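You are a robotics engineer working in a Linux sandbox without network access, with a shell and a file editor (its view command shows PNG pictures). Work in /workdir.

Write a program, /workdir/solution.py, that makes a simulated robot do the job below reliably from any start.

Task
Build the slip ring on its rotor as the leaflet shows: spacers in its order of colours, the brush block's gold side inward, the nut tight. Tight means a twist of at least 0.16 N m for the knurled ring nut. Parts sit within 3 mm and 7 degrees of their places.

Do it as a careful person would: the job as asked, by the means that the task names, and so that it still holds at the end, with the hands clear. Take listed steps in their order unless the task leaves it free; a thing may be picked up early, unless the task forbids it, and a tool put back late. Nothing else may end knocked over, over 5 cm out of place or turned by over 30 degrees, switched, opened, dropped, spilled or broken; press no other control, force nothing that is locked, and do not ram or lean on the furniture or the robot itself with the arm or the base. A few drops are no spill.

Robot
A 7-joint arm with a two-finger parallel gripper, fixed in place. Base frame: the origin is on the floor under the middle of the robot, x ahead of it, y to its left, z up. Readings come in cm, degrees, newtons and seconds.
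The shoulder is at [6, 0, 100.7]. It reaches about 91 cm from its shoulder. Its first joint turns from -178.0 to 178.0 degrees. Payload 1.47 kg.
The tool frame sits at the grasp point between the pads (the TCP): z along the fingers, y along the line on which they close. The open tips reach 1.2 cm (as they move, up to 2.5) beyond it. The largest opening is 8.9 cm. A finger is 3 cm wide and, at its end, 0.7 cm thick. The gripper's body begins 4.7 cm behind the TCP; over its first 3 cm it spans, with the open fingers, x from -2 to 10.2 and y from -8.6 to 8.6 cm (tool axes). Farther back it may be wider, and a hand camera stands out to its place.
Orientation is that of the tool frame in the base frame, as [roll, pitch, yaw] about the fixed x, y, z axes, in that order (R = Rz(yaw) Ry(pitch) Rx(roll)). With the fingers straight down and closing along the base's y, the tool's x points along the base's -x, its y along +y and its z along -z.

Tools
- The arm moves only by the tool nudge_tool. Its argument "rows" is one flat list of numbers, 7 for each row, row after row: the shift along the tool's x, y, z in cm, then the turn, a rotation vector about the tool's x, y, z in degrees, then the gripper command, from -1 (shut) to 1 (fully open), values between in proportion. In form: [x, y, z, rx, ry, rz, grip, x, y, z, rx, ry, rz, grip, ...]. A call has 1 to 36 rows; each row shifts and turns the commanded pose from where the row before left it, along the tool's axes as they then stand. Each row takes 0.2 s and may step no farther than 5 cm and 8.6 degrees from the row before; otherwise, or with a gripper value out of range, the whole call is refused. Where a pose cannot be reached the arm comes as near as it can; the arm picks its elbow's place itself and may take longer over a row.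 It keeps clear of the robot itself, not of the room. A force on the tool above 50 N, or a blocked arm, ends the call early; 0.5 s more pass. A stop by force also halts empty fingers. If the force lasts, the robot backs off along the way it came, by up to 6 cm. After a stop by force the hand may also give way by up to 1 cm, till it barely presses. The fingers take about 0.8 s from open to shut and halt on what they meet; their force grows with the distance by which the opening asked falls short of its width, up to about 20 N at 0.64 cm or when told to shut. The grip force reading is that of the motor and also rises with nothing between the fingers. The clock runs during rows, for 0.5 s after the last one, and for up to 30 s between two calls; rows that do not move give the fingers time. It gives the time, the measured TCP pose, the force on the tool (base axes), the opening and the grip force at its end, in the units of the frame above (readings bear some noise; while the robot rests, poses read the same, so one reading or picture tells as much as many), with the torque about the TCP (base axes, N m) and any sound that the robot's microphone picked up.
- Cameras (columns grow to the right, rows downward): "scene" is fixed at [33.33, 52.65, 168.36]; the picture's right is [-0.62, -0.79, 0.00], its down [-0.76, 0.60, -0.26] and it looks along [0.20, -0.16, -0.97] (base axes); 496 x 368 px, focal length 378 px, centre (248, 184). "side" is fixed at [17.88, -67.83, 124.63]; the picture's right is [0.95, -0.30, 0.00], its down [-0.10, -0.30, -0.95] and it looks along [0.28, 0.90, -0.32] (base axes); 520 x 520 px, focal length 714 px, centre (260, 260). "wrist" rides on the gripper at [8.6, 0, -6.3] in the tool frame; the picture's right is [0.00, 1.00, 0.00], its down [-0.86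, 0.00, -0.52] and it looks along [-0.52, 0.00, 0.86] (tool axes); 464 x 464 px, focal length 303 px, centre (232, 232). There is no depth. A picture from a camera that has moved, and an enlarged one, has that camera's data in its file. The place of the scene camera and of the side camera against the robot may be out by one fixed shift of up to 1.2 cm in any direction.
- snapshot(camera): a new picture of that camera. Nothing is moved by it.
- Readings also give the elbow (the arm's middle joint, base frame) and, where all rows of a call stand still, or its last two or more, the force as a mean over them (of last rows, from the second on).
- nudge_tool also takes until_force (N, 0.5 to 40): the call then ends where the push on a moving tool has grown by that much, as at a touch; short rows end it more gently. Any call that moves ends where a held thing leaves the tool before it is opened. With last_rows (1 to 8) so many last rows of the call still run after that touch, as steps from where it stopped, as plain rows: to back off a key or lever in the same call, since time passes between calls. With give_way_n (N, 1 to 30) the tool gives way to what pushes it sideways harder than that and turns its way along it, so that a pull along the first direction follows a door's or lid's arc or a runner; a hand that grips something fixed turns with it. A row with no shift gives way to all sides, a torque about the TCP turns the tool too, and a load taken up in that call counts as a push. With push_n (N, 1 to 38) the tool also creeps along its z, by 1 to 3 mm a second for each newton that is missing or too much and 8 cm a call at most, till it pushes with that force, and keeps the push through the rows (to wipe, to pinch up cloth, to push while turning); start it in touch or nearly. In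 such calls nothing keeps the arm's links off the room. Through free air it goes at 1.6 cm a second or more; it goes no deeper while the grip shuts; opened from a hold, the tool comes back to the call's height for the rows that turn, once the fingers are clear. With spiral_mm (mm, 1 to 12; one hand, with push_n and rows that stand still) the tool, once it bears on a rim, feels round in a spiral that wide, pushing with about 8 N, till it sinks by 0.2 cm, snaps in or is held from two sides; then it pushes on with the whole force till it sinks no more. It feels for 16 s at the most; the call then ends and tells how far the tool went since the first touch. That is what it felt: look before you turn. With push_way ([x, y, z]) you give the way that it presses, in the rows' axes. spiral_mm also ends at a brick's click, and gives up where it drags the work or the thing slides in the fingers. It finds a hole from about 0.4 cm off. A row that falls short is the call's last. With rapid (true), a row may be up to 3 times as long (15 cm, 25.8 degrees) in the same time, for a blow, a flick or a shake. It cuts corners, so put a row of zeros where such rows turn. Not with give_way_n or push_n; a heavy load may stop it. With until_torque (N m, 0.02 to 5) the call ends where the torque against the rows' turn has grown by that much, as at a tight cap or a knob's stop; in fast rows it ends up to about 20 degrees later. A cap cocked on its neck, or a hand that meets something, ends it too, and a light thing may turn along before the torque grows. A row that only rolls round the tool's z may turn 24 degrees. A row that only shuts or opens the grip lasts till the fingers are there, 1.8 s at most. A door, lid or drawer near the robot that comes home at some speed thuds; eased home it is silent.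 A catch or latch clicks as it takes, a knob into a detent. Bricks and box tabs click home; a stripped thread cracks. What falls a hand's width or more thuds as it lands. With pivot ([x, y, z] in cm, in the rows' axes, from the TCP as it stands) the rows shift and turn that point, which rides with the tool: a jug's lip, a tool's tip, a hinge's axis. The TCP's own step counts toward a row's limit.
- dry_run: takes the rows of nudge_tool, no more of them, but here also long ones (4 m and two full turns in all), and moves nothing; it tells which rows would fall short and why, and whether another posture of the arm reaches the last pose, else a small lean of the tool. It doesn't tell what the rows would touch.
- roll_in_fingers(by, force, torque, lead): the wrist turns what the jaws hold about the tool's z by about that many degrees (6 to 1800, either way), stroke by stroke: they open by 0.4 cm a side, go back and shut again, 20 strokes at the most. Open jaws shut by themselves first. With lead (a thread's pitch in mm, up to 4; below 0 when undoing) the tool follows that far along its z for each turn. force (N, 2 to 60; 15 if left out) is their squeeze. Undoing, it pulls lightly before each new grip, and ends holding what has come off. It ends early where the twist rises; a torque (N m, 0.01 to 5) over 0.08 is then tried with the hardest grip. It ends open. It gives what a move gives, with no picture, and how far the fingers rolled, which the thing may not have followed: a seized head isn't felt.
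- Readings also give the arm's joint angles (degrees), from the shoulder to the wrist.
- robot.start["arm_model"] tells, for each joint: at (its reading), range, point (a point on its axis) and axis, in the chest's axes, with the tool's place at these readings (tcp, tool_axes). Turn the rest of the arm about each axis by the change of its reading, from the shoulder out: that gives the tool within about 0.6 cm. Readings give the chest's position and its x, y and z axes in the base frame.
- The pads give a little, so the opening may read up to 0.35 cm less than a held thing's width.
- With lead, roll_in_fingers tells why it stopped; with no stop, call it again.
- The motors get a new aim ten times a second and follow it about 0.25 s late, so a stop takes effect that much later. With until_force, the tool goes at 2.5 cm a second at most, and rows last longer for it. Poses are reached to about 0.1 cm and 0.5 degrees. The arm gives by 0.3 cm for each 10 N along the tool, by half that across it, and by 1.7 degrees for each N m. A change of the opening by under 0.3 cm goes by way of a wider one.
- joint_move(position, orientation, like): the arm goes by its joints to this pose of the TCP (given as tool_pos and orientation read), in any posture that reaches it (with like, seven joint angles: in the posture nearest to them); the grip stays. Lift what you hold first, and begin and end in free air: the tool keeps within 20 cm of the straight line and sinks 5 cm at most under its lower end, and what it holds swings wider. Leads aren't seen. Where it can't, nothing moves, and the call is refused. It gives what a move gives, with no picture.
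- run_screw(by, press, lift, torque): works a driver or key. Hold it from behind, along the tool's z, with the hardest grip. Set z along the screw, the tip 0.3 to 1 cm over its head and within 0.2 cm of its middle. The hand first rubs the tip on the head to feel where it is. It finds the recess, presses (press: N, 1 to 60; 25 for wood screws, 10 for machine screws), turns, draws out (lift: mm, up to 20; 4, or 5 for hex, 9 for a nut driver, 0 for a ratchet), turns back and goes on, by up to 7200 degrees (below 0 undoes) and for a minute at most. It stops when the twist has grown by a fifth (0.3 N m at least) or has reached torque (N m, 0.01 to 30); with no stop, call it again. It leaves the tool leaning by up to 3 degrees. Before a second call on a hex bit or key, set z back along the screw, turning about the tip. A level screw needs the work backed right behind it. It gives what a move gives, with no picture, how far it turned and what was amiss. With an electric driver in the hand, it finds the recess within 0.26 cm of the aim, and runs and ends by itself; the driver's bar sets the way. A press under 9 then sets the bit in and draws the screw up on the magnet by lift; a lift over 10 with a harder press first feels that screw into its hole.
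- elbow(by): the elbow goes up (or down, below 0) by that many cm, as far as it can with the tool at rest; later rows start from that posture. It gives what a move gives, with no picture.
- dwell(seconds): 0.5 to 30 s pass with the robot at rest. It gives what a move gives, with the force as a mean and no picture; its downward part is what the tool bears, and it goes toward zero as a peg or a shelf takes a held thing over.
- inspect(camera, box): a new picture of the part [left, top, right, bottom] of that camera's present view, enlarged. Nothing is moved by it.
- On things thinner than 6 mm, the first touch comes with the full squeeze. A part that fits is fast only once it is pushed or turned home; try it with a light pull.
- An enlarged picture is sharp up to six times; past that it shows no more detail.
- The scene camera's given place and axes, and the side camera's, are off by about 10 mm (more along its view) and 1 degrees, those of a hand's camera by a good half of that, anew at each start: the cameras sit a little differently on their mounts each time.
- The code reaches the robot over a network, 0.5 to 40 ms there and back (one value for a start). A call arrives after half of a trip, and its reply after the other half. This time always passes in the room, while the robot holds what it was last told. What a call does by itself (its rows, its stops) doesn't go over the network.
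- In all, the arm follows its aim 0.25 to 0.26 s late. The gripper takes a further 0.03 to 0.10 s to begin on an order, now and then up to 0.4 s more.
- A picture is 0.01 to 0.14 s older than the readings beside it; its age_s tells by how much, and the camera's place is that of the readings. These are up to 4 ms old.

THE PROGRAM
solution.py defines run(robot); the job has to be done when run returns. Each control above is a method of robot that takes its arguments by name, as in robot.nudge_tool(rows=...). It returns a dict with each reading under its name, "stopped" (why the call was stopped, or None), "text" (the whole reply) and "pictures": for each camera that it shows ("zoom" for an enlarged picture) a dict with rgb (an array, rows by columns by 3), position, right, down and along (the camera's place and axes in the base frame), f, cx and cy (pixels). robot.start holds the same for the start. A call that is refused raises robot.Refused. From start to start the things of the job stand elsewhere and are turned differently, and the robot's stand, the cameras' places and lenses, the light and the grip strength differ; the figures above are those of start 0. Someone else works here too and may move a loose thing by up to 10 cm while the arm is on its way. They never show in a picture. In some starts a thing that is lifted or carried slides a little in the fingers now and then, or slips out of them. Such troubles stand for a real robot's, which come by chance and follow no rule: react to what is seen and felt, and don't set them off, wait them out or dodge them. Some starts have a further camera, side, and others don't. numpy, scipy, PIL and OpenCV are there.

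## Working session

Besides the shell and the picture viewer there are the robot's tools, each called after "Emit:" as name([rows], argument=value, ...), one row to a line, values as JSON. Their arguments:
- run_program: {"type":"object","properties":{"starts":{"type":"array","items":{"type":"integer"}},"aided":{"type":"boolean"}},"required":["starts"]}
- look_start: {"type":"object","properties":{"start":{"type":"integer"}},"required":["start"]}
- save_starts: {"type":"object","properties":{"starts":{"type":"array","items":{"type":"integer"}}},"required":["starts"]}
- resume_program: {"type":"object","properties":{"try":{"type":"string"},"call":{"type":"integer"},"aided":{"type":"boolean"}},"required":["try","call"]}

Start 0 reads:
t: 0.0
tool_pos: [21.63, 30.61, 107.11]
orientation: [-180.0, 0.0, 180.0]
wrist_force: [1.0, 0.8, 0.9]
ft_torque: [-0.02, -0.02, 0.01]
finger_gap: 8.87
grasp_force: 0.1
joint angles: [61.1, -26.3, 1.5, 125.0, 0.7, 81.3, -117.8]
elbow: [1.82, -7.41, 129.28]
chest position: [0.01, -0.0, 100.7]
chest axes: [[1.0, 0.0004, 0.0], [-0.0004, 1.0, 0.0], [0.0, 0.0, 1.0]]
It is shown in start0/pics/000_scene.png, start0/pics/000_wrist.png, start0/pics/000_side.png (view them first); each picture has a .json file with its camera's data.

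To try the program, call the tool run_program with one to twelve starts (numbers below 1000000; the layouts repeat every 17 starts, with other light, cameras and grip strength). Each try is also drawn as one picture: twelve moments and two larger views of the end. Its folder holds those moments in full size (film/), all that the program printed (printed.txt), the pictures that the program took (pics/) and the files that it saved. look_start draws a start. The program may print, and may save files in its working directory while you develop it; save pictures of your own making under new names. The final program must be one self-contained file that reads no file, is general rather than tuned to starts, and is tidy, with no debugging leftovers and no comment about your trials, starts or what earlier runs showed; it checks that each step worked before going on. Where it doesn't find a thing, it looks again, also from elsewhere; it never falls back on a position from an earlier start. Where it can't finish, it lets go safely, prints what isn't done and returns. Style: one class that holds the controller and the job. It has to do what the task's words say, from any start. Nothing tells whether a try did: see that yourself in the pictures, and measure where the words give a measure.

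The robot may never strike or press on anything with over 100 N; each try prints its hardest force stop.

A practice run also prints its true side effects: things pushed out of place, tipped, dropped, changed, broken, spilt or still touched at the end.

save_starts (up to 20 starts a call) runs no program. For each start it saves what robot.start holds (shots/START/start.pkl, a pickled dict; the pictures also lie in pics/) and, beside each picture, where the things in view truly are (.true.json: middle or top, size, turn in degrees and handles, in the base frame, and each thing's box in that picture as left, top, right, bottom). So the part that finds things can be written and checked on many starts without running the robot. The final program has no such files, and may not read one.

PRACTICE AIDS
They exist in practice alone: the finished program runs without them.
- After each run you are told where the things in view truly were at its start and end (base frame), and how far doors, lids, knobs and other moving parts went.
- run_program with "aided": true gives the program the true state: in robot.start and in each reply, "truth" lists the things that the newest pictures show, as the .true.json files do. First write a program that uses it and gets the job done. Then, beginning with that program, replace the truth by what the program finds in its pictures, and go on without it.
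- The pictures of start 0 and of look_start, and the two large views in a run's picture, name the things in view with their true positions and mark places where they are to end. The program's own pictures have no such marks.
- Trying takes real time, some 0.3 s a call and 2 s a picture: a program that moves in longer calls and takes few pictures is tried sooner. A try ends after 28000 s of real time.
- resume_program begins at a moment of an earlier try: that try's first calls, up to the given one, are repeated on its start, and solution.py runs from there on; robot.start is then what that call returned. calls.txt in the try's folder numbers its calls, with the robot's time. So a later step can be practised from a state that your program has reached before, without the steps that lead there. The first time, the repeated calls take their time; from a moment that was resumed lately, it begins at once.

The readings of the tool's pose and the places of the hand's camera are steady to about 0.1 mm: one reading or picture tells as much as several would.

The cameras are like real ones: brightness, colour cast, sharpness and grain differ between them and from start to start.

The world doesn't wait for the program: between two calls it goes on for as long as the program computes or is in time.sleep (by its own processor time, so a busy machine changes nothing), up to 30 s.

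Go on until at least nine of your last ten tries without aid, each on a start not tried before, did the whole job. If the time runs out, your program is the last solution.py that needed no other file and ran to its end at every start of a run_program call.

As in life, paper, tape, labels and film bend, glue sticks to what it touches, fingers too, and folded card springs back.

```bash
cd /workdir; ls -laR . | head -50; cat start0/pics/*.json; nproc; python3 -c "import sys, cv2, scipy, numpy; print(sys.version, cv2.__version__, scipy.__version__, numpy.__version__)"
```

```text
.:
total 16
drwxr-xr-x  4 agent agent 4096 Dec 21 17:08 .
drwxr-xr-x 22 root  root  4096 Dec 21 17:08 ..
drwxr-xr-x  2 agent agent 4096 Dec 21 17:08 pics
drwxr-xr-x  3 agent agent 4096 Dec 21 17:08 start0

./pics:
total 8
drwxr-xr-x 2 agent agent 4096 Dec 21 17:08 .
drwxr-xr-x 4 agent agent 4096 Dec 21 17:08 ..

./start0:
total 12
drwxr-xr-x 3 agent agent 4096 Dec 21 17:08 .
drwxr-xr-x 4 agent agent 4096 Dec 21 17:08 ..
drwxr-xr-x 2 agent agent 4096 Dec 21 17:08 pics

./start0/pics:
total 940
drwxr-xr-x 2 agent agent   4096 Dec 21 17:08 .
drwxr-xr-x 3 agent agent   4096 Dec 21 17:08 ..
-rw-r--r-- 1 agent agent    196 Jan  1  1970 000_scene.json
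-rw-r--r-- 1 agent agent 304502 Jan  1  1970 000_scene.png
-rw-r--r-- 1 agent agent    197 Jan  1  1970 000_side.json
-rw-r--r-- 1 agent agent 360832 Jan  1  1970 000_side.png
-rw-r--r-- 1 agent agent    194 Jan  1  1970 000_wrist.json
-rw-r--r-- 1 agent agent 269294 Jan  1  1970 000_wrist.png
{"position": [33.33, 52.65, 168.36], "right": [-0.616, -0.7878, 0.0], "down": [-0.7611, 0.5951, -0.2579], "along": [0.2031, -0.1588, -0.9662], "f": 378.5, "cx": 248.0, "cy": 184.0, "age_s": 0.029}{"position": [17.88, -67.83, 124.63], "right": [0.9538, -0.3004, 0.0], "down": [-0.0956, -0.3034, -0.9481], "along": [0.2848, 0.9043, -0.3181], "f": 714.3, "cx": 260.0, "cy": 260.0, "age_s": 0.022}{"position": [13.01, 30.55, 113.39], "right": [-0.0014, 1.0, -0.0001], "down": [0.8556, 0.0013, 0.5176], "along": [0.5176, 0.0007, -0.8556], "f": 302.6, "cx": 232.0, "cy": 232.0, "age_s": 0.034}2
3.13.15 (main, Aug  5 2026, 12:25:43) [GCC 15.3.0] 4.12.0 1.16.1 2.3.5
```

View /workdir/start0/pics/000_scene.png

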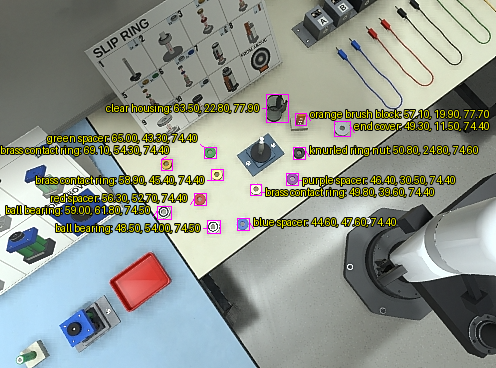

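View /workdir/start0/pics/000_wrist.png

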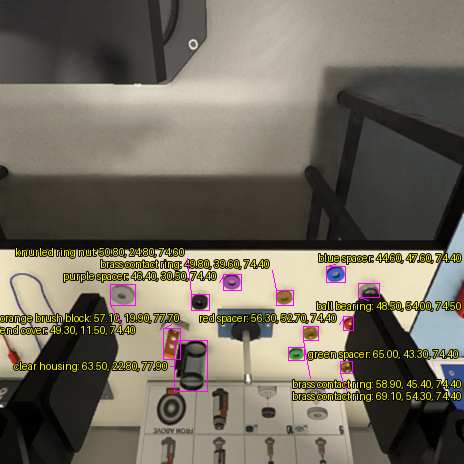

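View /workdir/start0/pics/000_side.png

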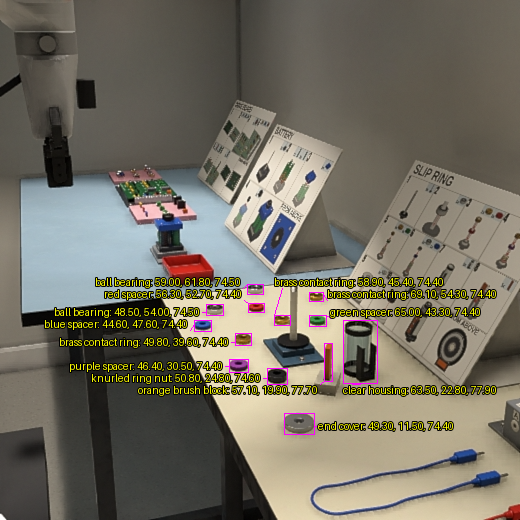

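Emit:
save_starts(starts=[0,1,2,3,4,5,6,7,8,9,10,11,12,13,14,15,16])

```text
shots/0: start.pkl, pics/000_scene.true.json, pics/000_wrist.true.json, pics/000_side.true.json
shots/1: start.pkl, pics/000_scene.true.json, pics/000_wrist.true.json, pics/000_side.true.json
shots/2: start.pkl, pics/000_scene.true.json, pics/000_wrist.true.json, pics/000_side.true.json
shots/3: start.pkl, pics/000_scene.true.json, pics/000_wrist.true.json, pics/000_side.true.json
shots/4: start.pkl, pics/000_scene.true.json, pics/000_wrist.true.json, pics/000_side.true.json
shots/5: start.pkl, pics/000_scene.true.json, pics/000_wrist.true.json, pics/000_side.true.json
shots/6: start.pkl, pics/000_scene.true.json, pics/000_wrist.true.json, pics/000_side.true.json
shots/7: start.pkl, pics/000_scene.true.json, pics/000_wrist.true.json, pics/000_side.true.json
shots/8: start.pkl, pics/000_scene.true.json, pics/000_wrist.true.json, pics/000_side.true.json
shots/9: start.pkl, pics/000_scene.true.json, pics/000_wrist.true.json, pics/000_side.true.json
shots/10: start.pkl, pics/000_scene.true.json, pics/000_wrist.true.json, pics/000_side.true.json
shots/11: start.pkl, pics/000_scene.true.json, pics/000_wrist.true.json, pics/000_side.true.json
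shots/12: start.pkl, pics/000_scene.true.json, pics/000_wrist.true.json, pics/000_side.true.json
shots/13: start.pkl, pics/000_scene.true.json, pics/000_wrist.true.json, pics/000_side.true.json
shots/14: start.pkl, pics/000_scene.true.json, pics/000_wrist.true.json, pics/000_side.true.json
shots/15: start.pkl, pics/000_scene.true.json, pics/000_wrist.true.json, pics/000_side.true.json
shots/16: start.pkl, pics/000_scene.true.json, pics/000_wrist.true.json, pics/000_side.true.json
```

```bash
cd /workdir; ls -R shots/0; cat shots/0/pics/000_scene.true.json; echo; python3 -c "
import pickle
d=pickle.load(open('shots/0/start.pkl','rb'))
for k,v in d.items():
    if k=='pictures':
        for c,p in v.items(): print(c,{a:(b.shape if hasattr(b,'shape') else b) for a,b in p.items()})
    else: print(k,v)
"
```

```text
shots/0:
pics
start.pkl

shots/0/pics:
000_scene.json
000_scene.png
000_scene.true.json
000_side.json
000_side.png
000_side.true.json
000_wrist.json
000_wrist.png
000_wrist.true.json
{"time_s": 0.0, "things": [{"name": "ball bearing", "centre": [48.5, 54.0, 74.5], "size": [3.2, 3.2, 1.0], "yaw": -68.0, "tilt": 0, "foot_top_z": [74.0, 75.0], "box": [207, 220, 220, 233]}, {"name": "red spacer", "centre": [56.3, 52.7, 74.4], "size": [3.0, 3.0, 0.8], "yaw": -137.0, "tilt": 0, "foot_top_z": [74.0, 74.8], "box": [194, 193, 206, 205]}, {"name": "brass contact ring", "centre": [58.9, 45.4, 74.4], "size": [2.8, 2.8, 0.9], "yaw": 113.0, "tilt": 0, "foot_top_z": [74.0, 74.9], "box": [211, 169, 223, 180]}, {"name": "purple spacer", "centre": [46.4, 30.5, 74.4], "size": [3.0, 3.0, 0.8], "yaw": -125.0, "tilt": 0, "foot_top_z": [74.0, 74.8], "box": [286, 173, 298, 185]}, {"name": "brass contact ring", "centre": [69.1, 54.3, 74.4], "size": [2.8, 2.8, 0.9], "yaw": 53.0, "tilt":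 0, "foot_top_z": [74.0, 74.9], "box": [161, 159, 172, 170]}, {"name": "green spacer", "centre": [65.0, 43.3, 74.4], "size": [3.0, 3.0, 0.8], "yaw": 36.0, "tilt": 0, "foot_top_z": [74.0, 74.8], "box": [204, 147, 216, 158]}, {"name": "brass contact ring", "centre": [49.8, 39.6, 74.4], "size": [2.8, 2.8, 0.9], "yaw": 134.0, "tilt": 0, "foot_top_z": [74.0, 74.9], "box": [250, 184, 261, 195]}, {"name": "blue spacer", "centre": [44.6, 47.6, 74.4], "size": [3.0, 3.0, 0.8], "yaw": 29.0, "tilt": 0, "foot_top_z": [74.0, 74.8], "box": [237, 218, 249, 230]}, {"name": "ball bearing", "centre": [59.0, 61.8, 74.5], "size": [3.2, 3.2, 1.0], "yaw": 29.0, "tilt": 0, "foot_top_z": [74.0, 75.0], "box": [157, 206, 171, 219]}, {"name": "clear housing", "centre": [63.5, 22.8, 77.9], "size": [4.2, 5.4, 7.9], "yaw": 6.0, "tilt": 0, "foot_top_z": [74.0, 81.9], "box": [266, 94, 288, 122]}, {"name": "orange brush block", "centre": [57.1, 19.9, 77.7], "size": [2.0, 0.8, 6.6], "yaw": -124.0, "tilt": 0, "foot_top_z": [74.4, 81.0], "box": [295, 113, 306, 125]}, {"name": "end cover", "centre": [49.3, 11.5, 74.4], "size": [4.1, 4.1, 0.8], "yaw": -76.0, "tilt": 0, "foot_top_z": [74.0, 74.8], "box": [334, 121, 350, 136]}, {"name": "knurled ring nut", "centre": [50.8, 24.8, 74.6], "size": [3.0, 3.0, 1.2], "yaw": 75.0, "tilt": 0, "foot_top_z": [74.0, 75.2], "box": [293, 147, 305, 159]}]}
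stopped None
text t: 0.0
tool_pos: [21.63, 30.61, 107.11]
orientation: [-180.0, 0.0, 180.0]
wrist_force: [1.0, 0.8, 0.9]
ft_torque: [-0.02, -0.02, 0.01]
finger_gap: 8.87
grasp_force: 0.1
joint angles: [61.1, -26.3, 1.5, 125.0, 0.7, 81.3, -117.8]
elbow: [1.82, -7.41, 129.28]
chest position: [0.01, -0.0, 100.7]
chest axes: [[1.0, 0.0004, 0.0], [-0.0004, 1.0, 0.0], [0.0, 0.0, 1.0]]
t 0.0
tool_pos [21.63, 30.61, 107.11]
orientation [-180.0, 0.0, 180.0]
wrist_force [1.0, 0.8, 0.9]
ft_torque [-0.02, -0.02, 0.01]
finger_gap 8.87
grasp_force 0.1
joint angles [61.1, -26.3, 1.5, 125.0, 0.7, 81.3, -117.8]
elbow [1.82, -7.41, 129.28]
chest position [0.01, -0.0, 100.7]
chest axes [[1.0, 0.0004, 0.0], [-0.0004, 1.0, 0.0], [0.0, 0.0, 1.0]]
scene {'position': (3,), 'right': (3,), 'down': (3,), 'along': (3,), 'f': 378.5, 'cx': 248.0, 'cy': 184.0, 'age_s': 0.029, 'rgb': (368, 496, 3)}
wrist {'position': (3,), 'right': (3,), 'down': (3,), 'along': (3,), 'f': 302.6, 'cx': 232.0, 'cy': 232.0, 'age_s': 0.034, 'rgb': (464, 464, 3)}
side {'position': (3,), 'right': (3,), 'down': (3,), 'along': (3,), 'f': 714.3, 'cx': 260.0, 'cy': 260.0, 'age_s': 0.022, 'rgb': (520, 520, 3)}
arm_model {'at': [61.06, -26.29, 1.46, 124.97, 0.65, 81.32, -117.76], 'range': [[-175.0, 175.0], [-116.0, 118.0], [-175.0, 175.0], [-3.0, 181.0], [-175.0, 175.0], [-95.0, 178.0], [-175.0, 175.0]], 'point': [[6.0, 0.0, 0.0], [6.0, 0.0, 0.0], [-0.28, -11.35, 26.27], [1.88, -7.17, 28.59], [18.1, 23.87, 31.08], [18.1, 23.87, 31.08], [21.64, 30.6, 21.38]], 'axis': [[0.0, 0.0, 1.0], [-0.8751, 0.4839, 0.0], [-0.2143, -0.3875, 0.8966], [-0.8859, 0.4638, -0.0113], [0.46, 0.875, -0.1511], [-0.8851, 0.4653, 0.0], [-0.0001, -0.0002, -1.0]], 'slides': [False, False, False, False, False, False, False], 'tcp': [21.64, 30.6, 6.4], 'tool_axes':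 [[-1.0, -0.0005, 0.0001], [-0.0005, 1.0, -0.0002], [-0.0001, -0.0002, -1.0]]}
```

```bash
cd /workdir; mkdir -p v; python3 -c "
import pickle, cv2, numpy as np, json
ims={'scene':[], 'wrist':[], 'side':[]}
for s in range(17):
    d=pickle.load(open(f'shots/{s}/start.pkl','rb'))
    print(s, d['tool_pos'], d['orientation'], d['joint angles'], d['chest position'], d['finger_gap'])
    for c in ims:
        if c in d:
            p=d[c]
            print('   ',c,np.round(p['position'],1),np.round(p['along'],2),p['f'],p['rgb'].shape)
            im=cv2.resize(p['rgb'][:,:,::-1],(496,368) if c=='scene' else (464,464))
            cv2.putText(im,str(s),(5,25),0,0.9,(0,0,255),2)
            ims[c].append(im)
for c in ims:
    L=ims[c]
    while len(L)%9: L.append(L[0]*0)
    for k in range(len(L)//9):
        cv2.imwrite(f'v/{c}{k}.png',np.vstack([np.hstack(L[k*9+i*3:k*9+i*3+3]) for i in range(3)]))
"
```

```text
0 [21.63, 30.61, 107.11] [-180.0, 0.0, 180.0] [61.1, -26.3, 1.5, 125.0, 0.7, 81.3, -117.8] [0.01, -0.0, 100.7] 8.87
1 [19.39, 33.05, 101.07] [-180.0, 0.0, -180.0] [69.0, -23.5, -0.9, 132.6, -0.4, 70.9, -111.7] [0.01, -0.0, 100.69] 8.85
2 [24.09, 27.94, 103.19] [-180.0, 0.0, 180.0] [57.4, -28.6, -0.3, 133.1, -0.1, 75.5, -122.8] [-0.01, 0.01, 100.68] 8.9
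3 [13.91, 50.59, 109.56] [180.0, 0.0, -180.0] [81.0, 7.1, 0.1, 87.2, 0.0, 85.6, -98.9] [-0.01, -0.01, 100.71] 8.9
4 [38.29, 25.83, 109.68] [180.0, 0.0, 180.0] [40.3, -12.3, -1.5, 108.7, -0.3, 83.6, -141.1] [0.01, -0.0, 100.7] 8.88
5 [6.31, 36.91, 102.28] [-180.0, 0.0, 180.0] [88.5, -21.2, 0.8, 128.7, 0.3, 72.4, -90.8] [0.01, -0.01, 100.71] 8.88
6 [-4.65, 42.04, 108.03] [180.0, 0.0, -180.0] [102.5, -8.8, 1.6, 107.8, 0.2, 80.9, -76.0] [0.01, 0.0, 100.7] 8.88
7 [42.07, 29.8, 105.59] [180.0, 0.0, 180.0] [39.0, -2.3, 0.5, 104.9, 0.0, 77.4, -140.4] [-0.02, -0.01, 100.7] 8.87
8 [25.75, 36.62, 101.89] [180.0, 0.0, 180.0] [62.3, -11.9, -0.6, 121.0, -0.1, 70.9, -118.2] [-0.0, 0.01, 100.69] 8.9
9 [9.4, 38.57, 107.21] [180.0, 0.0, -180.0] [84.8, -17.8, 0.2, 117.8, 0.1, 80.0, -95.1] [0.0, 0.0, 100.7] 8.87
10 [25.34, -45.06, 108.88] [-180.0, 0.0, -180.0] [-66.2, 2.5, -0.5, 94.0, 0.0, 83.5, 113.2] [0.01, -0.02, 100.71] 8.86
11 [46.46, 26.31, 101.01] [-180.0, 0.0, -180.0] [28.5, 1.1, 4.6, 108.5, -0.1, 70.4, -146.9] [-0.0, 0.0, 100.7] 8.9
12 [38.68, 6.01, 110.21] [-180.0, 0.0, -180.0] [78.8, -45.6, -42.5, 118.9, -29.1, 97.1, -137.8] [-0.01, 0.0, 100.71] 8.91
13 [42.52, -2.04, 101.91] [-179.9, 0.1, -180.0] [76.0, -51.8, -55.7, 126.7, -40.6, 89.2, -145.5] [-0.01, 0.0, 100.7] 8.86
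14 [20.14, -38.14, 103.75] [-180.0, 0.0, -180.0] [-69.4, -14.0, -0.2, 119.9, -0.1, 74.0, 110.4] [-0.01, 0.01, 100.69] 8.89
15 [38.58, -6.69, 106.54] [-180.0, 0.0, -180.0] [-32.7, -30.0, 16.0, 127.4, 8.0, 81.7, 160.2] [0.01, 0.0, 100.67] 8.88
16 [14.52, 33.33, 105.45] [180.0, 0.0, 180.0] [76.5, -26.4, -0.7, 127.7, -0.3, 78.6, -104.0] [-0.01, -0.0, 100.69] 8.86
```

View /workdir/v/scene0.png

```text
The path /workdir/v/scene0.png does not exist. Please provide a valid path.
```

View /workdir/v/scene1.png

```text
The path /workdir/v/scene1.png does not exist. Please provide a valid path.
```

```bash
cd /workdir; python3 -c "
import pickle, cv2, numpy as np, json
ims={'scene':[], 'wrist':[], 'side':[]}
for s in range(17):
    d=pickle.load(open(f'shots/{s}/start.pkl','rb'))
    if s==0: print(d.keys(), d['pictures'].keys())
    for c in ims:
        if c in d['pictures']:
            p=d['pictures'][c]
            print(s,c,np.round(p['position'],1),np.round(p['along'],2),p['f'],p['rgb'].shape)
            im=cv2.resize(p['rgb'][:,:,::-1],(496,368) if c=='scene' else (464,464))
            cv2.putText(im,str(s),(5,25),0,0.9,(0,0,255),2)
            ims[c].append(im)
for c in ims:
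    L=ims[c]
    while len(L)%9: L.append(L[0]*0)
    for k in range(len(L)//9):
        cv2.imwrite(f'v/{c}{k}.png',np.vstack([np.hstack(L[k*9+i*3:k*9+i*3+3]) for i in range(3)]))
"
```

```text
dict_keys(['stopped', 'text', 't', 'tool_pos', 'orientation', 'wrist_force', 'ft_torque', 'finger_gap', 'grasp_force', 'joint angles', 'elbow', 'chest position', 'chest axes', 'pictures', 'arm_model']) dict_keys(['scene', 'wrist', 'side'])
0 scene [ 33.3  52.6 168.4] [ 0.2  -0.16 -0.97] 378.5 (368, 496, 3)
0 wrist [ 13.   30.6 113.4] [ 0.52  0.   -0.86] 302.6 (464, 464, 3)
0 side [ 17.9 -67.8 124.6] [ 0.28  0.9  -0.32] 714.3 (520, 520, 3)
1 scene [ 13.4  27.9 169.7] [ 0.19 -0.02 -0.98] 340.0 (368, 496, 3)
1 wrist [ 10.7  33.  107.4] [ 0.52  0.   -0.86] 302.6 (464, 464, 3)
1 side [-34.6  66.8 112.7] [ 0.83 -0.45 -0.33] 561.3 (520, 520, 3)
2 scene [ 30.8  17.9 170. ] [ 0.07  0.28 -0.96] 505.5 (368, 496, 3)
2 wrist [ 15.5  27.9 109.5] [ 0.52 -0.   -0.86] 302.6 (464, 464, 3)
2 side [-36.   34.5 114.5] [ 0.95  0.07 -0.31] 691.0 (520, 520, 3)
3 scene [ 31.   -4.3 201.2] [ 0.07  0.27 -0.96] 505.5 (368, 496, 3)
3 wrist [  5.3  50.5 115.9] [ 0.52  0.   -0.86] 302.6 (464, 464, 3)
3 side [-65.   69.5 131.9] [ 0.87 -0.33 -0.38] 714.3 (520, 520, 3)
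4 scene [  8.5  36.5 169.9] [ 0.25  0.17 -0.95] 325.3 (368, 496, 3)
4 wrist [ 29.7  25.8 116. ] [ 0.52  0.   -0.86] 302.6 (464, 464, 3)
4 side [-42.6  51.2 114.7] [ 0.95 -0.05 -0.32] 682.7 (520, 520, 3)
5 scene [ 29.2  25.8 175.1] [ 0.08  0.15 -0.99] 437.2 (368, 496, 3)
5 wrist [ -2.3  37.  108.6] [ 0.52 -0.   -0.86] 302.6 (464, 464, 3)
5 side [-31.6  75.8 113.2] [ 0.86 -0.41 -0.32] 528.8 (520, 520, 3)
6 scene [ 31.9  22.1 172.9] [-0.05  0.23 -0.97] 436.3 (368, 496, 3)
6 wrist [-13.3  42.1 114.3] [ 0.52  0.   -0.86] 302.6 (464, 464, 3)
6 side [-49.5  45.1 105.1] [ 0.98 -0.03 -0.18] 637.2 (520, 520, 3)
7 scene [ 24.   44.6 171.8] [ 0.09 -0.15 -0.98] 469.2 (368, 496, 3)
7 wrist [ 33.5  29.8 111.9] [ 0.52 -0.   -0.86] 302.6 (464, 464, 3)
7 side [-34.3  72.9 118.7] [ 0.78 -0.48 -0.4 ] 610.8 (520, 520, 3)
8 scene [ 43.9  36.8 177.8] [-0.04  0.01 -1.  ] 406.8 (368, 496, 3)
8 wrist [ 17.1  36.7 108.2] [ 0.52 -0.   -0.86] 302.6 (464, 464, 3)
8 side [-64.7  76.3 113.2] [ 0.91 -0.36 -0.2 ] 714.3 (520, 520, 3)
9 scene [ 25.3   7.4 165. ] [ 0.07  0.28 -0.96] 380.6 (368, 496, 3)
9 wrist [  0.8  38.5 113.5] [ 0.52  0.   -0.86] 302.6 (464, 464, 3)
9 side [ 34.5 -36.7 121. ] [-0.09  0.9  -0.42] 619.3 (520, 520, 3)
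10 scene [ 21.7 -28.8 207.4] [ 0.05 -0.04 -1.  ] 505.5 (368, 496, 3)
10 wrist [ 16.7 -45.  115.2] [ 0.52  0.   -0.86] 302.6 (464, 464, 3)
10 side [ 64.8  67.  110.6] [-0.35 -0.92 -0.18] 714.3 (520, 520, 3)
11 scene [ 72.3  39.1 170.6] [-0.31 -0.11 -0.95] 419.2 (368, 496, 3)
11 wrist [ 37.9  26.4 107.3] [ 0.52  0.   -0.86] 302.6 (464, 464, 3)
11 side [ 61.  -52.1 106. ] [-0.19  0.96 -0.23] 599.1 (520, 520, 3)
12 scene [ 22.6  15.6 168.3] [ 0.15  0.23 -0.96] 505.5 (368, 496, 3)
12 wrist [ 30.1   6.  116.5] [ 0.52  0.   -0.86] 302.6 (464, 464, 3)
12 side [-32.3  42.1 124.4] [ 0.88 -0.13 -0.46] 620.2 (520, 520, 3)
13 scene [ 36.8  -1.9 170.2] [ 0.19  0.38 -0.9 ] 505.5 (368, 496, 3)
13 wrist [ 33.8  -2.  108.2] [ 0.52 -0.   -0.86] 302.6 (464, 464, 3)
13 side [-15.4  67.1 124.1] [ 0.76 -0.46 -0.45] 628.9 (520, 520, 3)
14 scene [ 26.9 -62.  170.6] [ 0.06  0.27 -0.96] 434.6 (368, 496, 3)
14 wrist [ 11.5 -38.2 110.1] [ 0.52 -0.   -0.86] 302.6 (464, 464, 3)
14 side [ 54.8  29.  111.9] [-0.32 -0.9  -0.29] 611.2 (520, 520, 3)
15 scene [ 37.4  31.  171. ] [ 0.12 -0.05 -0.99] 408.0 (368, 496, 3)
15 wrist [ 30.   -6.7 112.9] [ 0.52  0.   -0.86] 302.6 (464, 464, 3)
15 side [ 54.4 -46.8 120.8] [-0.1   0.92 -0.37] 588.6 (520, 520, 3)
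16 scene [ 26.5  14.8 172. ] [ 0.11  0.2  -0.97] 427.7 (368, 496, 3)
16 wrist [  5.8  33.3 111.8] [ 0.52  0.   -0.86] 302.6 (464, 464, 3)
16 side [ 59.3 -40.3 114.8] [-0.26  0.92 -0.3 ] 633.2 (520, 520, 3)
```

View /workdir/v/scene0.png

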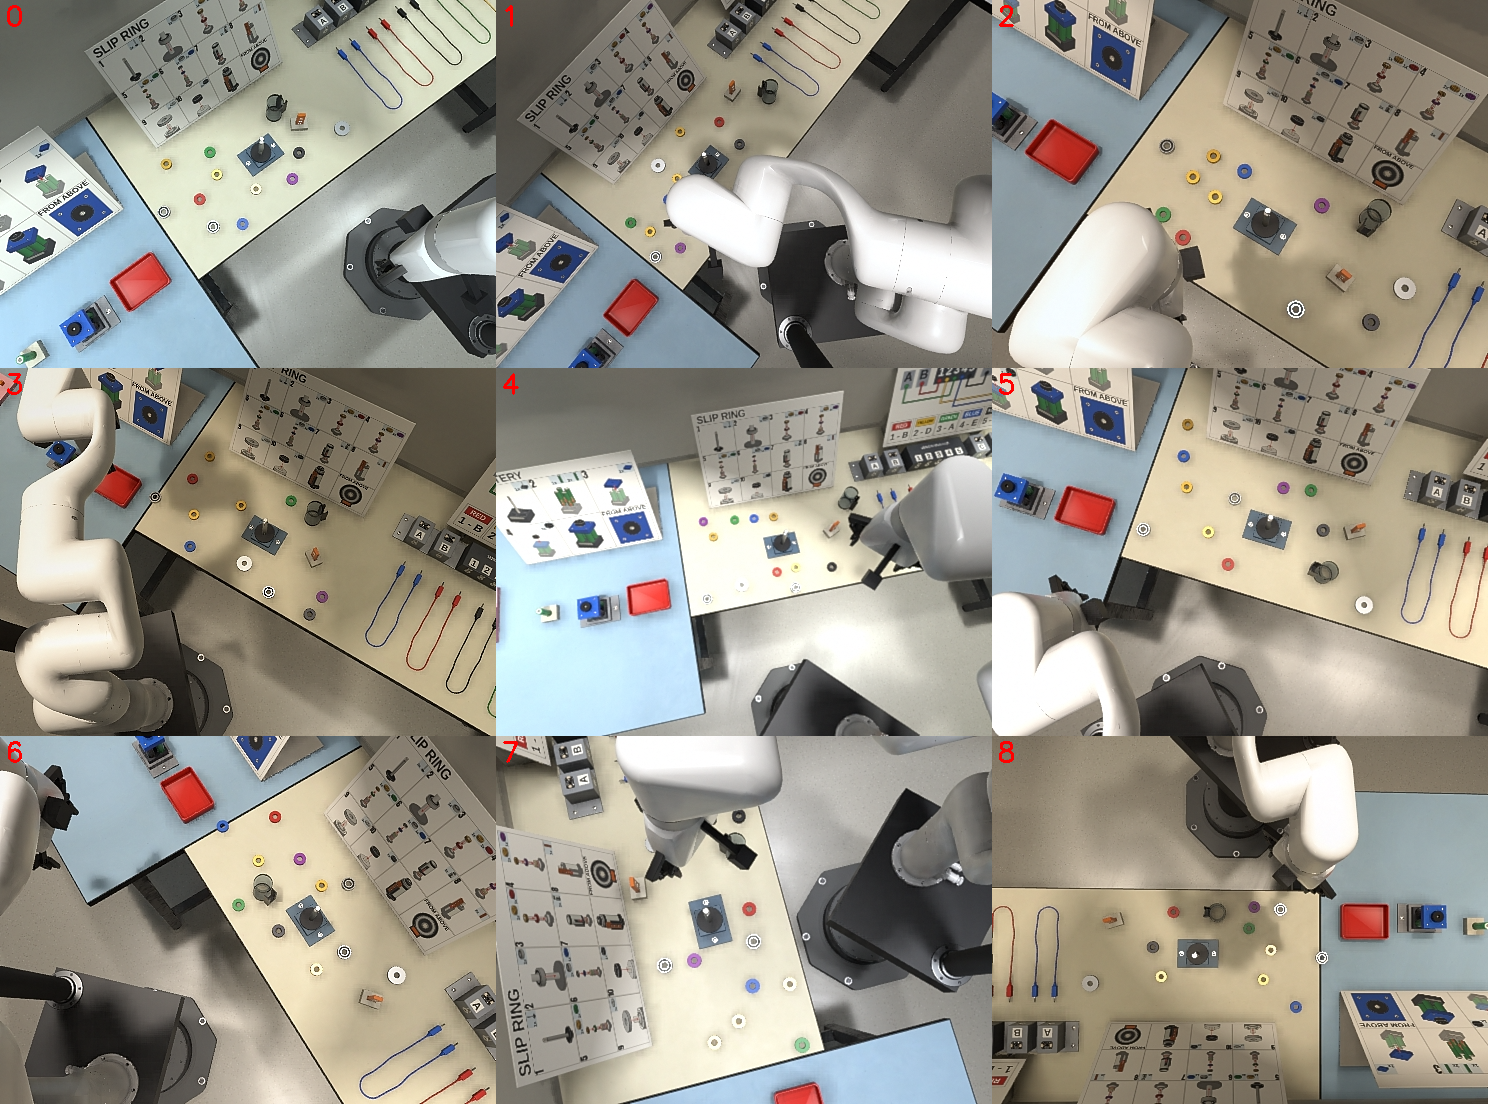

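View /workdir/v/scene1.png

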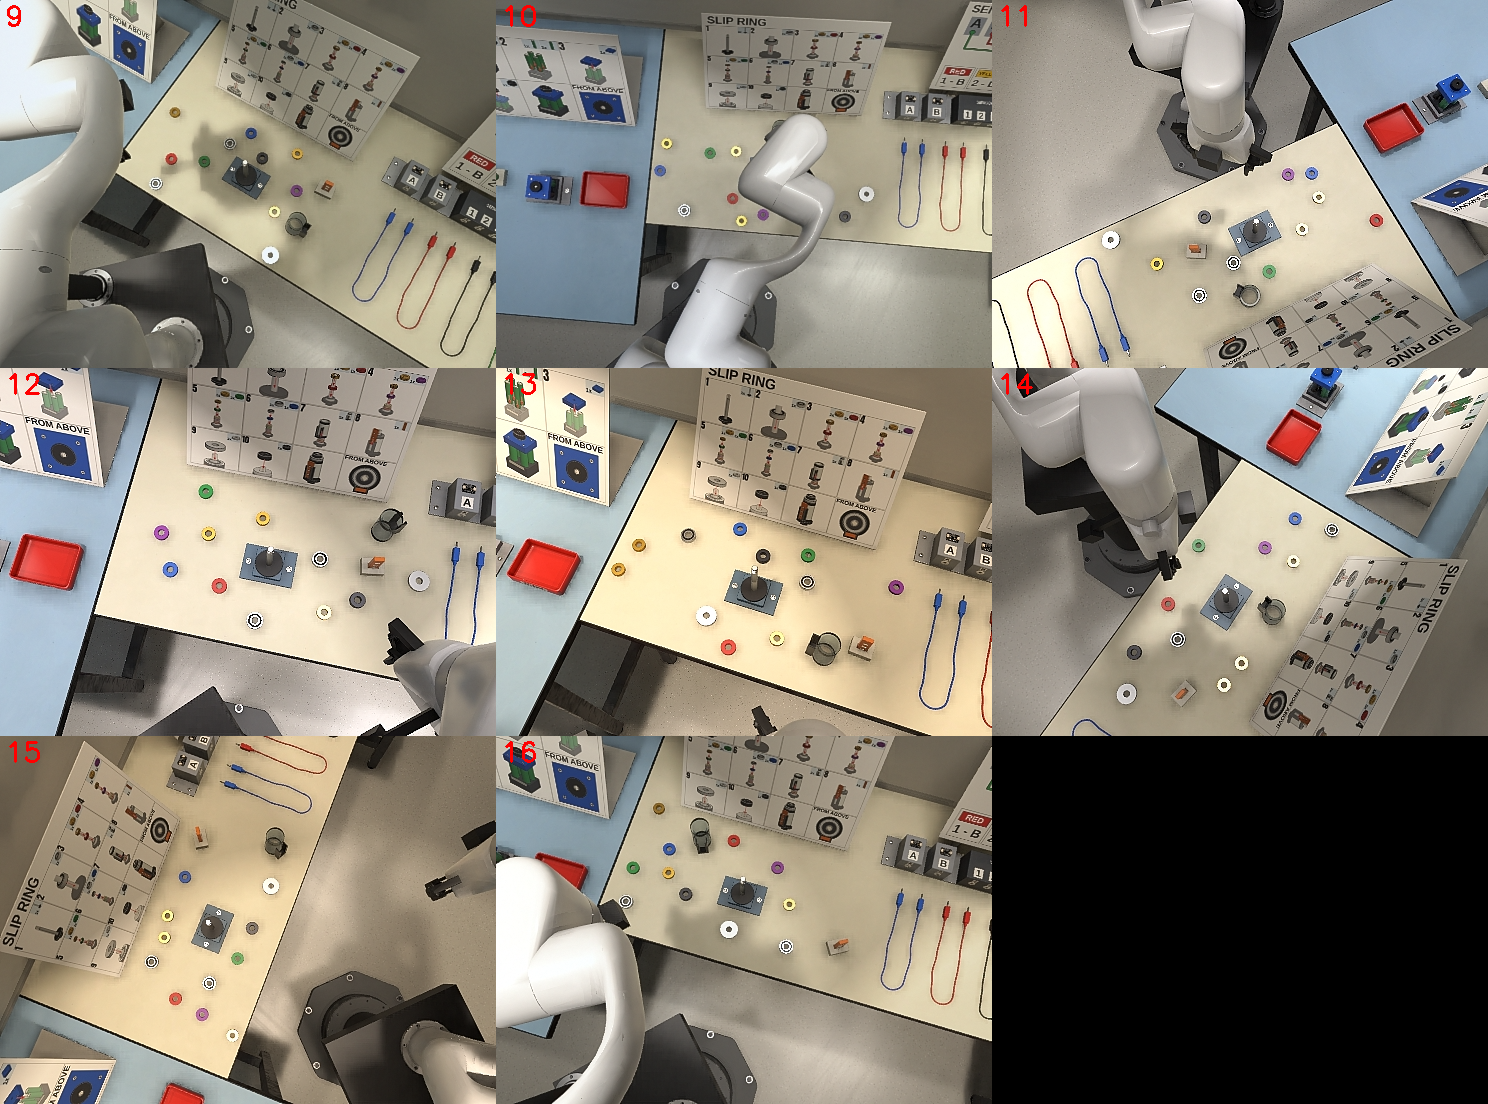

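```bash
cd /workdir; python3 -c "
import json, numpy as np
for s in range(17):
    T={}
    for c in ['scene','wrist','side']:
        for t in json.load(open(f'shots/{s}/pics/000_{c}.true.json'))['things']:
            T[(t['name'],tuple(t['centre']))]=t
    print(s, len(T), ' | '.join(f\"{k[0].split()[0][:5]} {k[1][0]:.0f},{k[1][1]:.0f}\"+(f\" y{t['yaw']:.0f} z{t['foot_top_z']}\" if 'hous' in k[0] or 'brush' in k[0] else '') for k,t in sorted(T.items())))
"
```

```text
0 13 ball 48,54 | ball 59,62 | blue 45,48 | brass 50,40 | brass 59,45 | brass 69,54 | clear 64,23 y6 z[74.0, 81.9] | end 49,12 | green 65,43 | knurl 51,25 | orang 57,20 y-124 z[74.4, 81.0] | purpl 46,30 | red 56,53
1 15 ball 14,52 | ball 28,31 | blue 29,47 | brass 21,53 | brass 35,44 | brass 49,42 | clear 57,15 y138 z[74.0, 81.9] | end 40,49 | green 24,58 | knurl 43,25 | orang 59,26 y-42 z[74.4, 81.0] | purpl 16,45 | red 51,30 | scrap 2,59 | slip 38,35
2 15 ball 26,59 | ball 43,22 | blue 40,50 | brass 30,52 | brass 33,46 | brass 35,55 | brush 53,26 y-54 z[74.0, 75.8] | clear 61,35 y-44 z[74.0, 81.9] | end 64,21 | green 22,45 | knurl 56,16 | orang 53,26 y-54 z[74.4, 81.0] | purpl 53,40 | red 25,40 | slip 41,38
3 16 ball 19,53 | ball 42,20 | black -2,69 | blue -2,69 | blue 25,37 | brass 28,45 | brass 36,61 | brass 41,45 | clear 59,36 y92 z[74.0, 81.9] | end 38,29 | green 54,43 | knurl 50,11 | orang 56,26 y-82 z[74.4, 81.0] | purpl 55,15 | red 30,56 | scrap 9,59
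4 15 ball 14,55 | ball 32,35 | blue 44,58 | brass 32,65 | brass 38,38 | brass 48,53 | brush 54,35 y-21 z[74.0, 75.8] | clear 65,35 y8 z[74.0, 81.9] | end 24,49 | green 40,63 | knurl 44,29 | orang 54,35 y-21 z[74.4, 81.0] | purpl 34,71 | red 33,42 | slip 41,46
5 15 ball 19,56 | ball 42,52 | black -2,76 | blue 36,68 | brass 32,48 | brass 33,60 | brass 40,75 | clear 51,27 y-140 z[74.0, 81.9] | end 56,16 | green 59,46 | knurl 56,36 | orang 63,32 y-15 z[74.4, 81.0] | purpl 53,49 | red 33,39 | scrap 9,66
6 14 ball 48,56 | ball 50,40 | blue 16,64 | brass 26,57 | brass 42,54 | brass 45,35 | clear 29,49 y55 z[74.0, 81.9] | end 63,37 | green 24,45 | knurl 35,41 | orang 58,31 y-7 z[74.4, 81.0] | purpl 36,60 | red 28,69 | scrap 5,70
7 16 ball 28,34 | ball 41,48 | blue 23,42 | brass 17,38 | brass 22,50 | brass 24,56 | brush 54,37 y-51 z[74.0, 75.8] | clear 42,20 y88 z[74.0, 81.9] | end 57,27 | green 9,47 | knurl 45,12 | leafl 56,54 | orang 54,37 y-51 z[74.4, 81.0] | purpl 36,44 | red 32,28 | slip 38,35
8 16 ball 29,42 | ball 30,58 | black 5,69 | blue 44,62 | brass 38,47 | brass 45,51 | brass 63,33 | clear 42,31 y41 z[74.0, 81.9] | end 76,21 | green 38,40 | knurl 59,26 | orang 61,14 y-28 z[74.4, 81.0] | purpl 33,37 | red 49,23 | scrap 16,59 | slip 52,35
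9 15 ball 8,39 | ball 29,45 | blue 35,46 | brass 16,57 | brass 36,25 | brass 45,38 | clear 40,20 y47 z[74.0, 81.9] | end 32,15 | green 21,42 | knurl 36,39 | orang 49,27 y-40 z[74.4, 81.0] | purpl 42,29 | red 13,44 | scrap -5,59 | slip 31,35
10 16 ball 15,-44 | ball 34,-21 | blue 47,-23 | brass 23,-31 | brass 38,-42 | brass 51,-29 | brush 18,-51 y-173 z[74.0, 75.8] | clear 34,-54 y-85 z[74.0, 81.9] | end 7,-61 | green 42,-36 | knurl 6,-53 | leafl 45,-65 | orang 18,-51 y-173 z[74.4, 81.0] | purpl 20,-36 | red 29,-33 | slip 28,-45
11 16 ball 60,33 | ball 69,28 | blue 34,43 | brass 39,47 | brass 48,45 | brass 66,16 | brush 60,24 y-73 z[74.0, 75.8] | clear 66,38 y-5 z[74.0, 81.9] | end 64,4 | green 59,41 | knurl 52,23 | leafl 71,54 | orang 60,24 y-73 z[74.4, 81.0] | purpl 36,38 | red 40,61 | slip 52,35
12 16 ball 30,27 | ball 47,30 | blue 63,6 | blue 21,45 | brass 31,47 | brass 42,22 | brass 42,44 | brush 54,24 y-37 z[74.0, 75.8] | clear 61,28 y76 z[74.0, 81.9] | end 60,16 | green 36,55 | knurl 48,20 | orang 54,24 y-37 z[74.4, 81.0] | purpl 24,52 | red 28,37 | slip 38,35
13 15 ball 49,49 | ball 66,28 | blue 60,46 | brass 33,48 | brass 39,52 | brass 55,21 | brush 68,12 y-49 z[74.0, 75.8] | clear 61,15 y-144 z[74.0, 81.9] | end 45,31 | green 69,34 | knurl 61,38 | orang 68,12 y-49 z[74.4, 81.0] | purpl 82,19 | red 46,24 | slip 56,32
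14 16 ball 16,-51 | ball 55,-34 | blue 47,-29 | brass 24,-62 | brass 28,-58 | brass 44,-39 | brush 16,-62 y-146 z[74.0, 75.8] | clear 37,-49 y-148 z[74.0, 81.9] | end 4,-60 | green 24,-31 | knurl 7,-52 | leafl 49,-62 | orang 16,-62 y-146 z[74.4, 81.0] | purpl 39,-35 | red 15,-43 | slip 28,-45
15 13 ball 40,41 | ball 50,52 | blue 66,36 | brass 27,41 | brass 55,46 | brass 59,44 | clear 64,13 y-73 z[74.0, 81.9] | end 56,18 | green 43,32 | knurl 48,26 | orang 74,29 y-13 z[74.4, 81.0] | purpl 34,45 | red 40,50
16 15 ball 17,50 | ball 44,23 | blue 32,57 | brass 29,52 | brass 34,68 | brass 50,31 | clear 39,55 y-23 z[74.0, 81.9] | end 35,33 | green 22,57 | knurl 30,45 | orang 54,18 y-16 z[74.4, 81.0] | purpl 52,41 | red 46,52 | scrap 5,63 | slip 41,38
```

```bash
cd /workdir; cat > solution.py <<'EOF'
import numpy as np
def run(robot):
    print(robot.start.keys())
    print(robot.start.get('truth'))
    r=robot.inspect(camera='scene',box=[80,0,290,150])
    print(r['text'])
    print({k:v for k,v in r['pictures']['zoom'].items() if k!='rgb'}, r['pictures']['zoom']['rgb'].shape)
    r=robot.inspect(camera='side',box=[350,150,520,390])
    r=robot.inspect(camera='side',box=[260,270,390,400])
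    r=robot.joint_move(position=[55,36,100],orientation=[180,0,180])
    print(r['text'])
    r=robot.snapshot(camera='wrist')
    print(r['text'])
    r=robot.inspect(camera='wrist',box=[100,100,364,364])
    print({k:v for k,v in r['pictures']['zoom'].items() if k!='rgb'}, r['pictures']['zoom']['rgb'].shape)
    r=robot.nudge_tool(rows=[0,0,1,0,0,0,1])
    print(r['text'], r.keys(), r['pictures'].keys())
    r=robot.dry_run(rows=[0,0,1,0,0,0,1, -50,0,0,0,0,0,1])
    print(r)
EOF
```

```text
(no output)
```

Emit:
run_program(starts=[0], aided=true)

```text
start 0: the program ran to its end; ended at 3 s after 8 calls; force stops 0; side effects: none; picture: runs/002_start0/film.png
truly, at the start (base frame, cm): ball bearing middle [48.5, 54.0, 74.5], turned -68.0 degrees; red spacer middle [56.3, 52.7, 74.4], turned -137.0 degrees; brass contact ring middle [58.9, 45.4, 74.4], turned 113.0 degrees; purple spacer middle [46.4, 30.5, 74.4], turned -125.0 degrees; brass contact ring middle [69.1, 54.3, 74.4], turned 53.0 degrees; green spacer middle [65.0, 43.3, 74.4], turned 36.0 degrees; brass contact ring middle [49.8, 39.6, 74.4], turned 134.0 degrees; blue spacer middle [44.6, 47.6, 74.4], turned 29.0 degrees; ball bearing middle [59.0, 61.8, 74.5], turned 29.0 degrees; clear housing middle [63.5, 22.8, 77.9], turned 6.0 degrees; orange brush block middle [57.1, 19.9, 77.7], turned -124.0 degrees; end cover middle [49.3, 11.5, 74.4], turned -76.0 degrees; knurled ring nut middle [50.8, 24.8, 74.6], turned 75.0 degrees
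truly, at the end (base frame, cm): ball bearing middle [48.5, 54.0, 74.5], turned -68.0 degrees; red spacer middle [56.3, 52.7, 74.4], turned -137.0 degrees; brass contact ring middle [58.9, 45.4, 74.4], turned 113.0 degrees; purple spacer middle [46.4, 30.5, 74.4], turned -125.0 degrees; brass contact ring middle [69.1, 54.3, 74.4], turned 53.0 degrees; green spacer middle [65.0, 43.3, 74.4], turned 36.0 degrees; brass contact ring middle [49.8, 39.6, 74.4], turned 134.0 degrees; blue spacer middle [44.6, 47.6, 74.4], turned 29.0 degrees; ball bearing middle [59.0, 61.8, 74.5], turned 29.0 degrees; clear housing middle [63.5, 22.8, 77.9], turned 6.0 degrees; orange brush block middle [57.1, 19.9, 77.7], turned -124.0 degrees; end cover middle [49.3, 11.5, 74.4], turned -76.0 degrees; knurled ring nut middle [50.8, 24.8, 74.6], turned 75.0 degrees; slip ring rotor middle [56.5, 33.0, 80.4], turned -90.0 degrees; brush stand middle [57.1, 19.9, 74.9], turned -124.0 degrees; leaflet middle [83.9, 33.0, 87.3], turned -90.0 degrees
opped': None, 'text': 'would fall short: row 2 (row 2: the arm is stretched; short by 40.6 cm and 0.0 degrees; no clear posture reaches the last pose from here)', 'would fall short': 'row 2 (row 2: the arm is stretched; short by 40.6 cm and 0.0 degrees; no clear posture reaches the last pose from here)', 'truth': [{'name': 'ball bearing', 'centre': [48.5, 54.0, 74.5], 'size': [3.2, 3.2, 1.0], 'yaw': -68.0, 'tilt': 0, 'foot_top_z': [74.0, 75.0]}, {'name': 'red spacer', 'centre': [56.3, 52.7, 74.4], 'size': [3.0, 3.0, 0.8], 'yaw': -137.0, 'tilt': 0, 'foot_top_z': [74.0, 74.8]}, {'name': 'brass contact ring', 'centre': [58.9, 45.4, 74.4], 'size': [2.8, 2.8, 0.9], 'yaw': 113.0, 'tilt': 0, 'foot_top_z': [74.0, 74.9]}, {'name': 'purple spacer', 'centre':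 [46.4, 30.5, 74.4], 'size': [3.0, 3.0, 0.8], 'yaw': -125.0, 'tilt': 0, 'foot_top_z': [74.0, 74.8]}, {'name': 'brass contact ring', 'centre': [69.1, 54.3, 74.4], 'size': [2.8, 2.8, 0.9], 'yaw': 53.0, 'tilt': 0, 'foot_top_z': [74.0, 74.9]}, {'name': 'green spacer', 'centre': [65.0, 43.3, 74.4], 'size': [3.0, 3.0, 0.8], 'yaw': 36.0, 'tilt': 0, 'foot_top_z': [74.0, 74.8]}, {'name': 'brass contact ring', 'centre': [49.8, 39.6, 74.4], 'size': [2.8, 2.8, 0.9], 'yaw': 134.0, 'tilt': 0, 'foot_top_z': [74.0, 74.9]}, {'name': 'blue spacer', 'centre': [44.6, 47.6, 74.4], 'size': [3.0, 3.0, 0.8], 'yaw': 29.0, 'tilt': 0, 'foot_top_z': [74.0, 74.8]}, {'name': 'ball bearing', 'centre': [59.0, 61.8, 74.5], 'size': [3.2, 3.2, 1.0], 'yaw': 29.0, 'tilt': 0, 'foot_top_z': [74.0, 75.0]}, {'name': 'clear housing', 'centre': [63.5, 22.8, 77.9], 'size': [4.2, 5.4, 7.9], 'yaw': 6.0, 'tilt': 0, 'foot_top_z': [74.0, 81.9]}, {'name': 'orange brush block', 'centre': [57.1, 19.9, 77.7], 'size': [2.0, 0.8, 6.6], 'yaw': -124.0, 'tilt': 0, 'foot_top_z': [74.4, 81.0]}, {'name': 'end cover', 'centre': [49.3, 11.5, 74.4], 'size': [4.1, 4.1, 0.8], 'yaw': -76.0, 'tilt': 0, 'foot_top_z': [74.0, 74.8]}, {'name': 'knurled ring nut', 'centre': [50.8, 24.8, 74.6], 'size': [3.0, 3.0, 1.2], 'yaw': 75.0, 'tilt': 0, 'foot_top_z': [74.0, 75.2]}, {'name': 'slip ring rotor', 'centre': [56.5, 33.0, 80.4], 'size': [5.4, 5.4, 11.7], 'yaw': -90.0, 'tilt': 0, 'foot_top_z': [74.6, 86.3]}, {'name': 'brush stand', 'centre': [57.1, 19.9, 74.9], 'size': [4.4, 3.2, 1.8], 'yaw': -124.0, 'tilt': 0, 'foot_top_z': [74.0, 75.8]}, {'name': 'leaflet', 'centre': [83.9, 33.0, 87.3], 'size': [42.0, 19.3, 26.5], 'yaw': -90.0, 'tilt': 0, 'foot_top_z': [74.0, 100.5]}], 'pictures': {}}
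```

```bash
cd /workdir; ls -R runs/002_start0; cut -c1-400 runs/002_start0/printed.txt; cat runs/002_start0/calls.txt
```

```text
runs/002_start0:
calls.txt
film
film.png
pics
printed.txt
solution.py

runs/002_start0/film:
00_0s.png
01_0s.png
02_0s.png
03_0s.png
04_0s.png
05_0s.png
06_3s.png
07_3s.png
08_3s.png
09_3s.png
10_3s.png
11_3s.png

runs/002_start0/pics:
000_scene.json
000_scene.png
000_side.json
000_side.png
000_wrist.json
000_wrist.png
001_zoom.json
001_zoom.png
002_zoom.json
002_zoom.png
003_zoom.json
003_zoom.png
005_wrist.json
005_wrist.png
006_zoom.json
006_zoom.png
dict_keys(['stopped', 'text', 't', 'tool_pos', 'orientation', 'wrist_force', 'ft_torque', 'finger_gap', 'grasp_force', 'joint angles', 'elbow', 'chest position', 'chest axes', 'truth', 'pictures', 'arm_model'])
[{'name': 'ball bearing', 'centre': [48.5, 54.0, 74.5], 'size': [3.2, 3.2, 1.0], 'yaw': -68.0, 'tilt': 0, 'foot_top_z': [74.0, 75.0]}, {'name': 'red spacer', 'centre': [56.3, 52.7, 74.4], 'size': [3.0, 3.0, 0.8], 'yaw': -137.0, 'tilt': 0, 'foot_top_z': [74.0, 74.8]}, {'name': 'brass contact ring', 'centre': [58.9, 45.4, 74.4], 'size': [2.8, 2.8, 0.9], 'yaw': 113.0, 'tilt': 0, 'foot_top_z': [74.0, 
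2.36 times; it has an f, cx and cy of its own
{'position': array([ 33.33,  52.65, 168.36]), 'right': array([-0.616 , -0.7878,  0.    ]), 'down': array([-0.7611,  0.5951, -0.2579]), 'along': array([ 0.2031, -0.1588, -0.9662]), 'f': 893.9, 'cx': 396.8, 'cy': 434.6, 'age_s': 0.036} (368, 496, 3)
t: 1.9
tool_pos: [55.0, 36.02, 99.92]
orientation: [180.0, -0.1, -179.6]
wrist_force: [0.1, 1.2, 0.5]
ft_torque: [-0.04, -0.01, -0.02]
finger_gap: 8.87
grasp_force: 0.0
joint angles: [18.5, 29.3, 25.2, 74.6, -12.2, 78.7, -137.1]
elbow: [22.77, 8.02, 124.07]
chest position: [0.02, -0.0, 100.7]
chest axes: [[1.0, -0.0002, 0.0], [0.0002, 1.0, 0.0], [0.0, 0.0, 1.0]]
taken
{'position': array([ 46.4 ,  35.94, 106.23]), 'right': array([-6.1e-03,  1.0e+00, -3.0e-04]), 'down': array([0.8563, 0.0055, 0.5166]), 'along': array([ 0.5165,  0.0029, -0.8563]), 'f': 531.9, 'cx': 232.0, 'cy': 232.0, 'age_s': 0.046} (464, 464, 3)
t: 2.6
tool_pos: [55.03, 35.98, 99.05]
orientation: [179.9, 0.0, 179.8]
wrist_force: [-0.2, 0.4, -0.4]
ft_torque: [0.0, -0.01, 0.0]
finger_gap: 8.87
grasp_force: 0.0
joint angles: [18.3, 29.2, 25.1, 76.3, -12.1, 77.1, -136.6]
elbow: [22.98, 8.07, 123.88]
joints allow a turn about the tool's z of: [330.0, -40.0]
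chest position: [0.01, -0.0, 100.7]
chest axes: [[1.0, 0.0, 0.0], [0.0, 1.0, 0.0], [0.0, 0.0, 1.0]] dict_keys(['stopped', 'text', 't', 'tool_pos', 'orientation', 'wrist_force', 'ft_torque', 'finger_gap', 'grasp_force', 'joint angles', 'elbow', "joints allow a turn about the tool's z of", 'chest position', 'chest axes', 'truth', 'pictures']) dict_keys([])
{'stopped': None, 'text': 'would fall short: row 2 (row 2: the arm is stretched; short by 40.6 cm and 0.0 degrees; no clear posture reaches the last pose from here)', 'would fall short': 'row 2 (row 2: the arm is stretched; short by 40.6 cm and 0.0 degrees; no clear posture reaches the last pose from here)', 'truth': [{'name': 'ball bearing', 'centre': [48.5, 54.0, 74.5], 'size': [3.2, 3.2, 1.0], 
1 0.0 s inspect
2 0.1 s inspect
3 0.1 s inspect
4 1.9 s joint_move
5 1.9 s snapshot
6 1.9 s inspect
7 2.6 s nudge_tool
8 2.7 s dry_run
```

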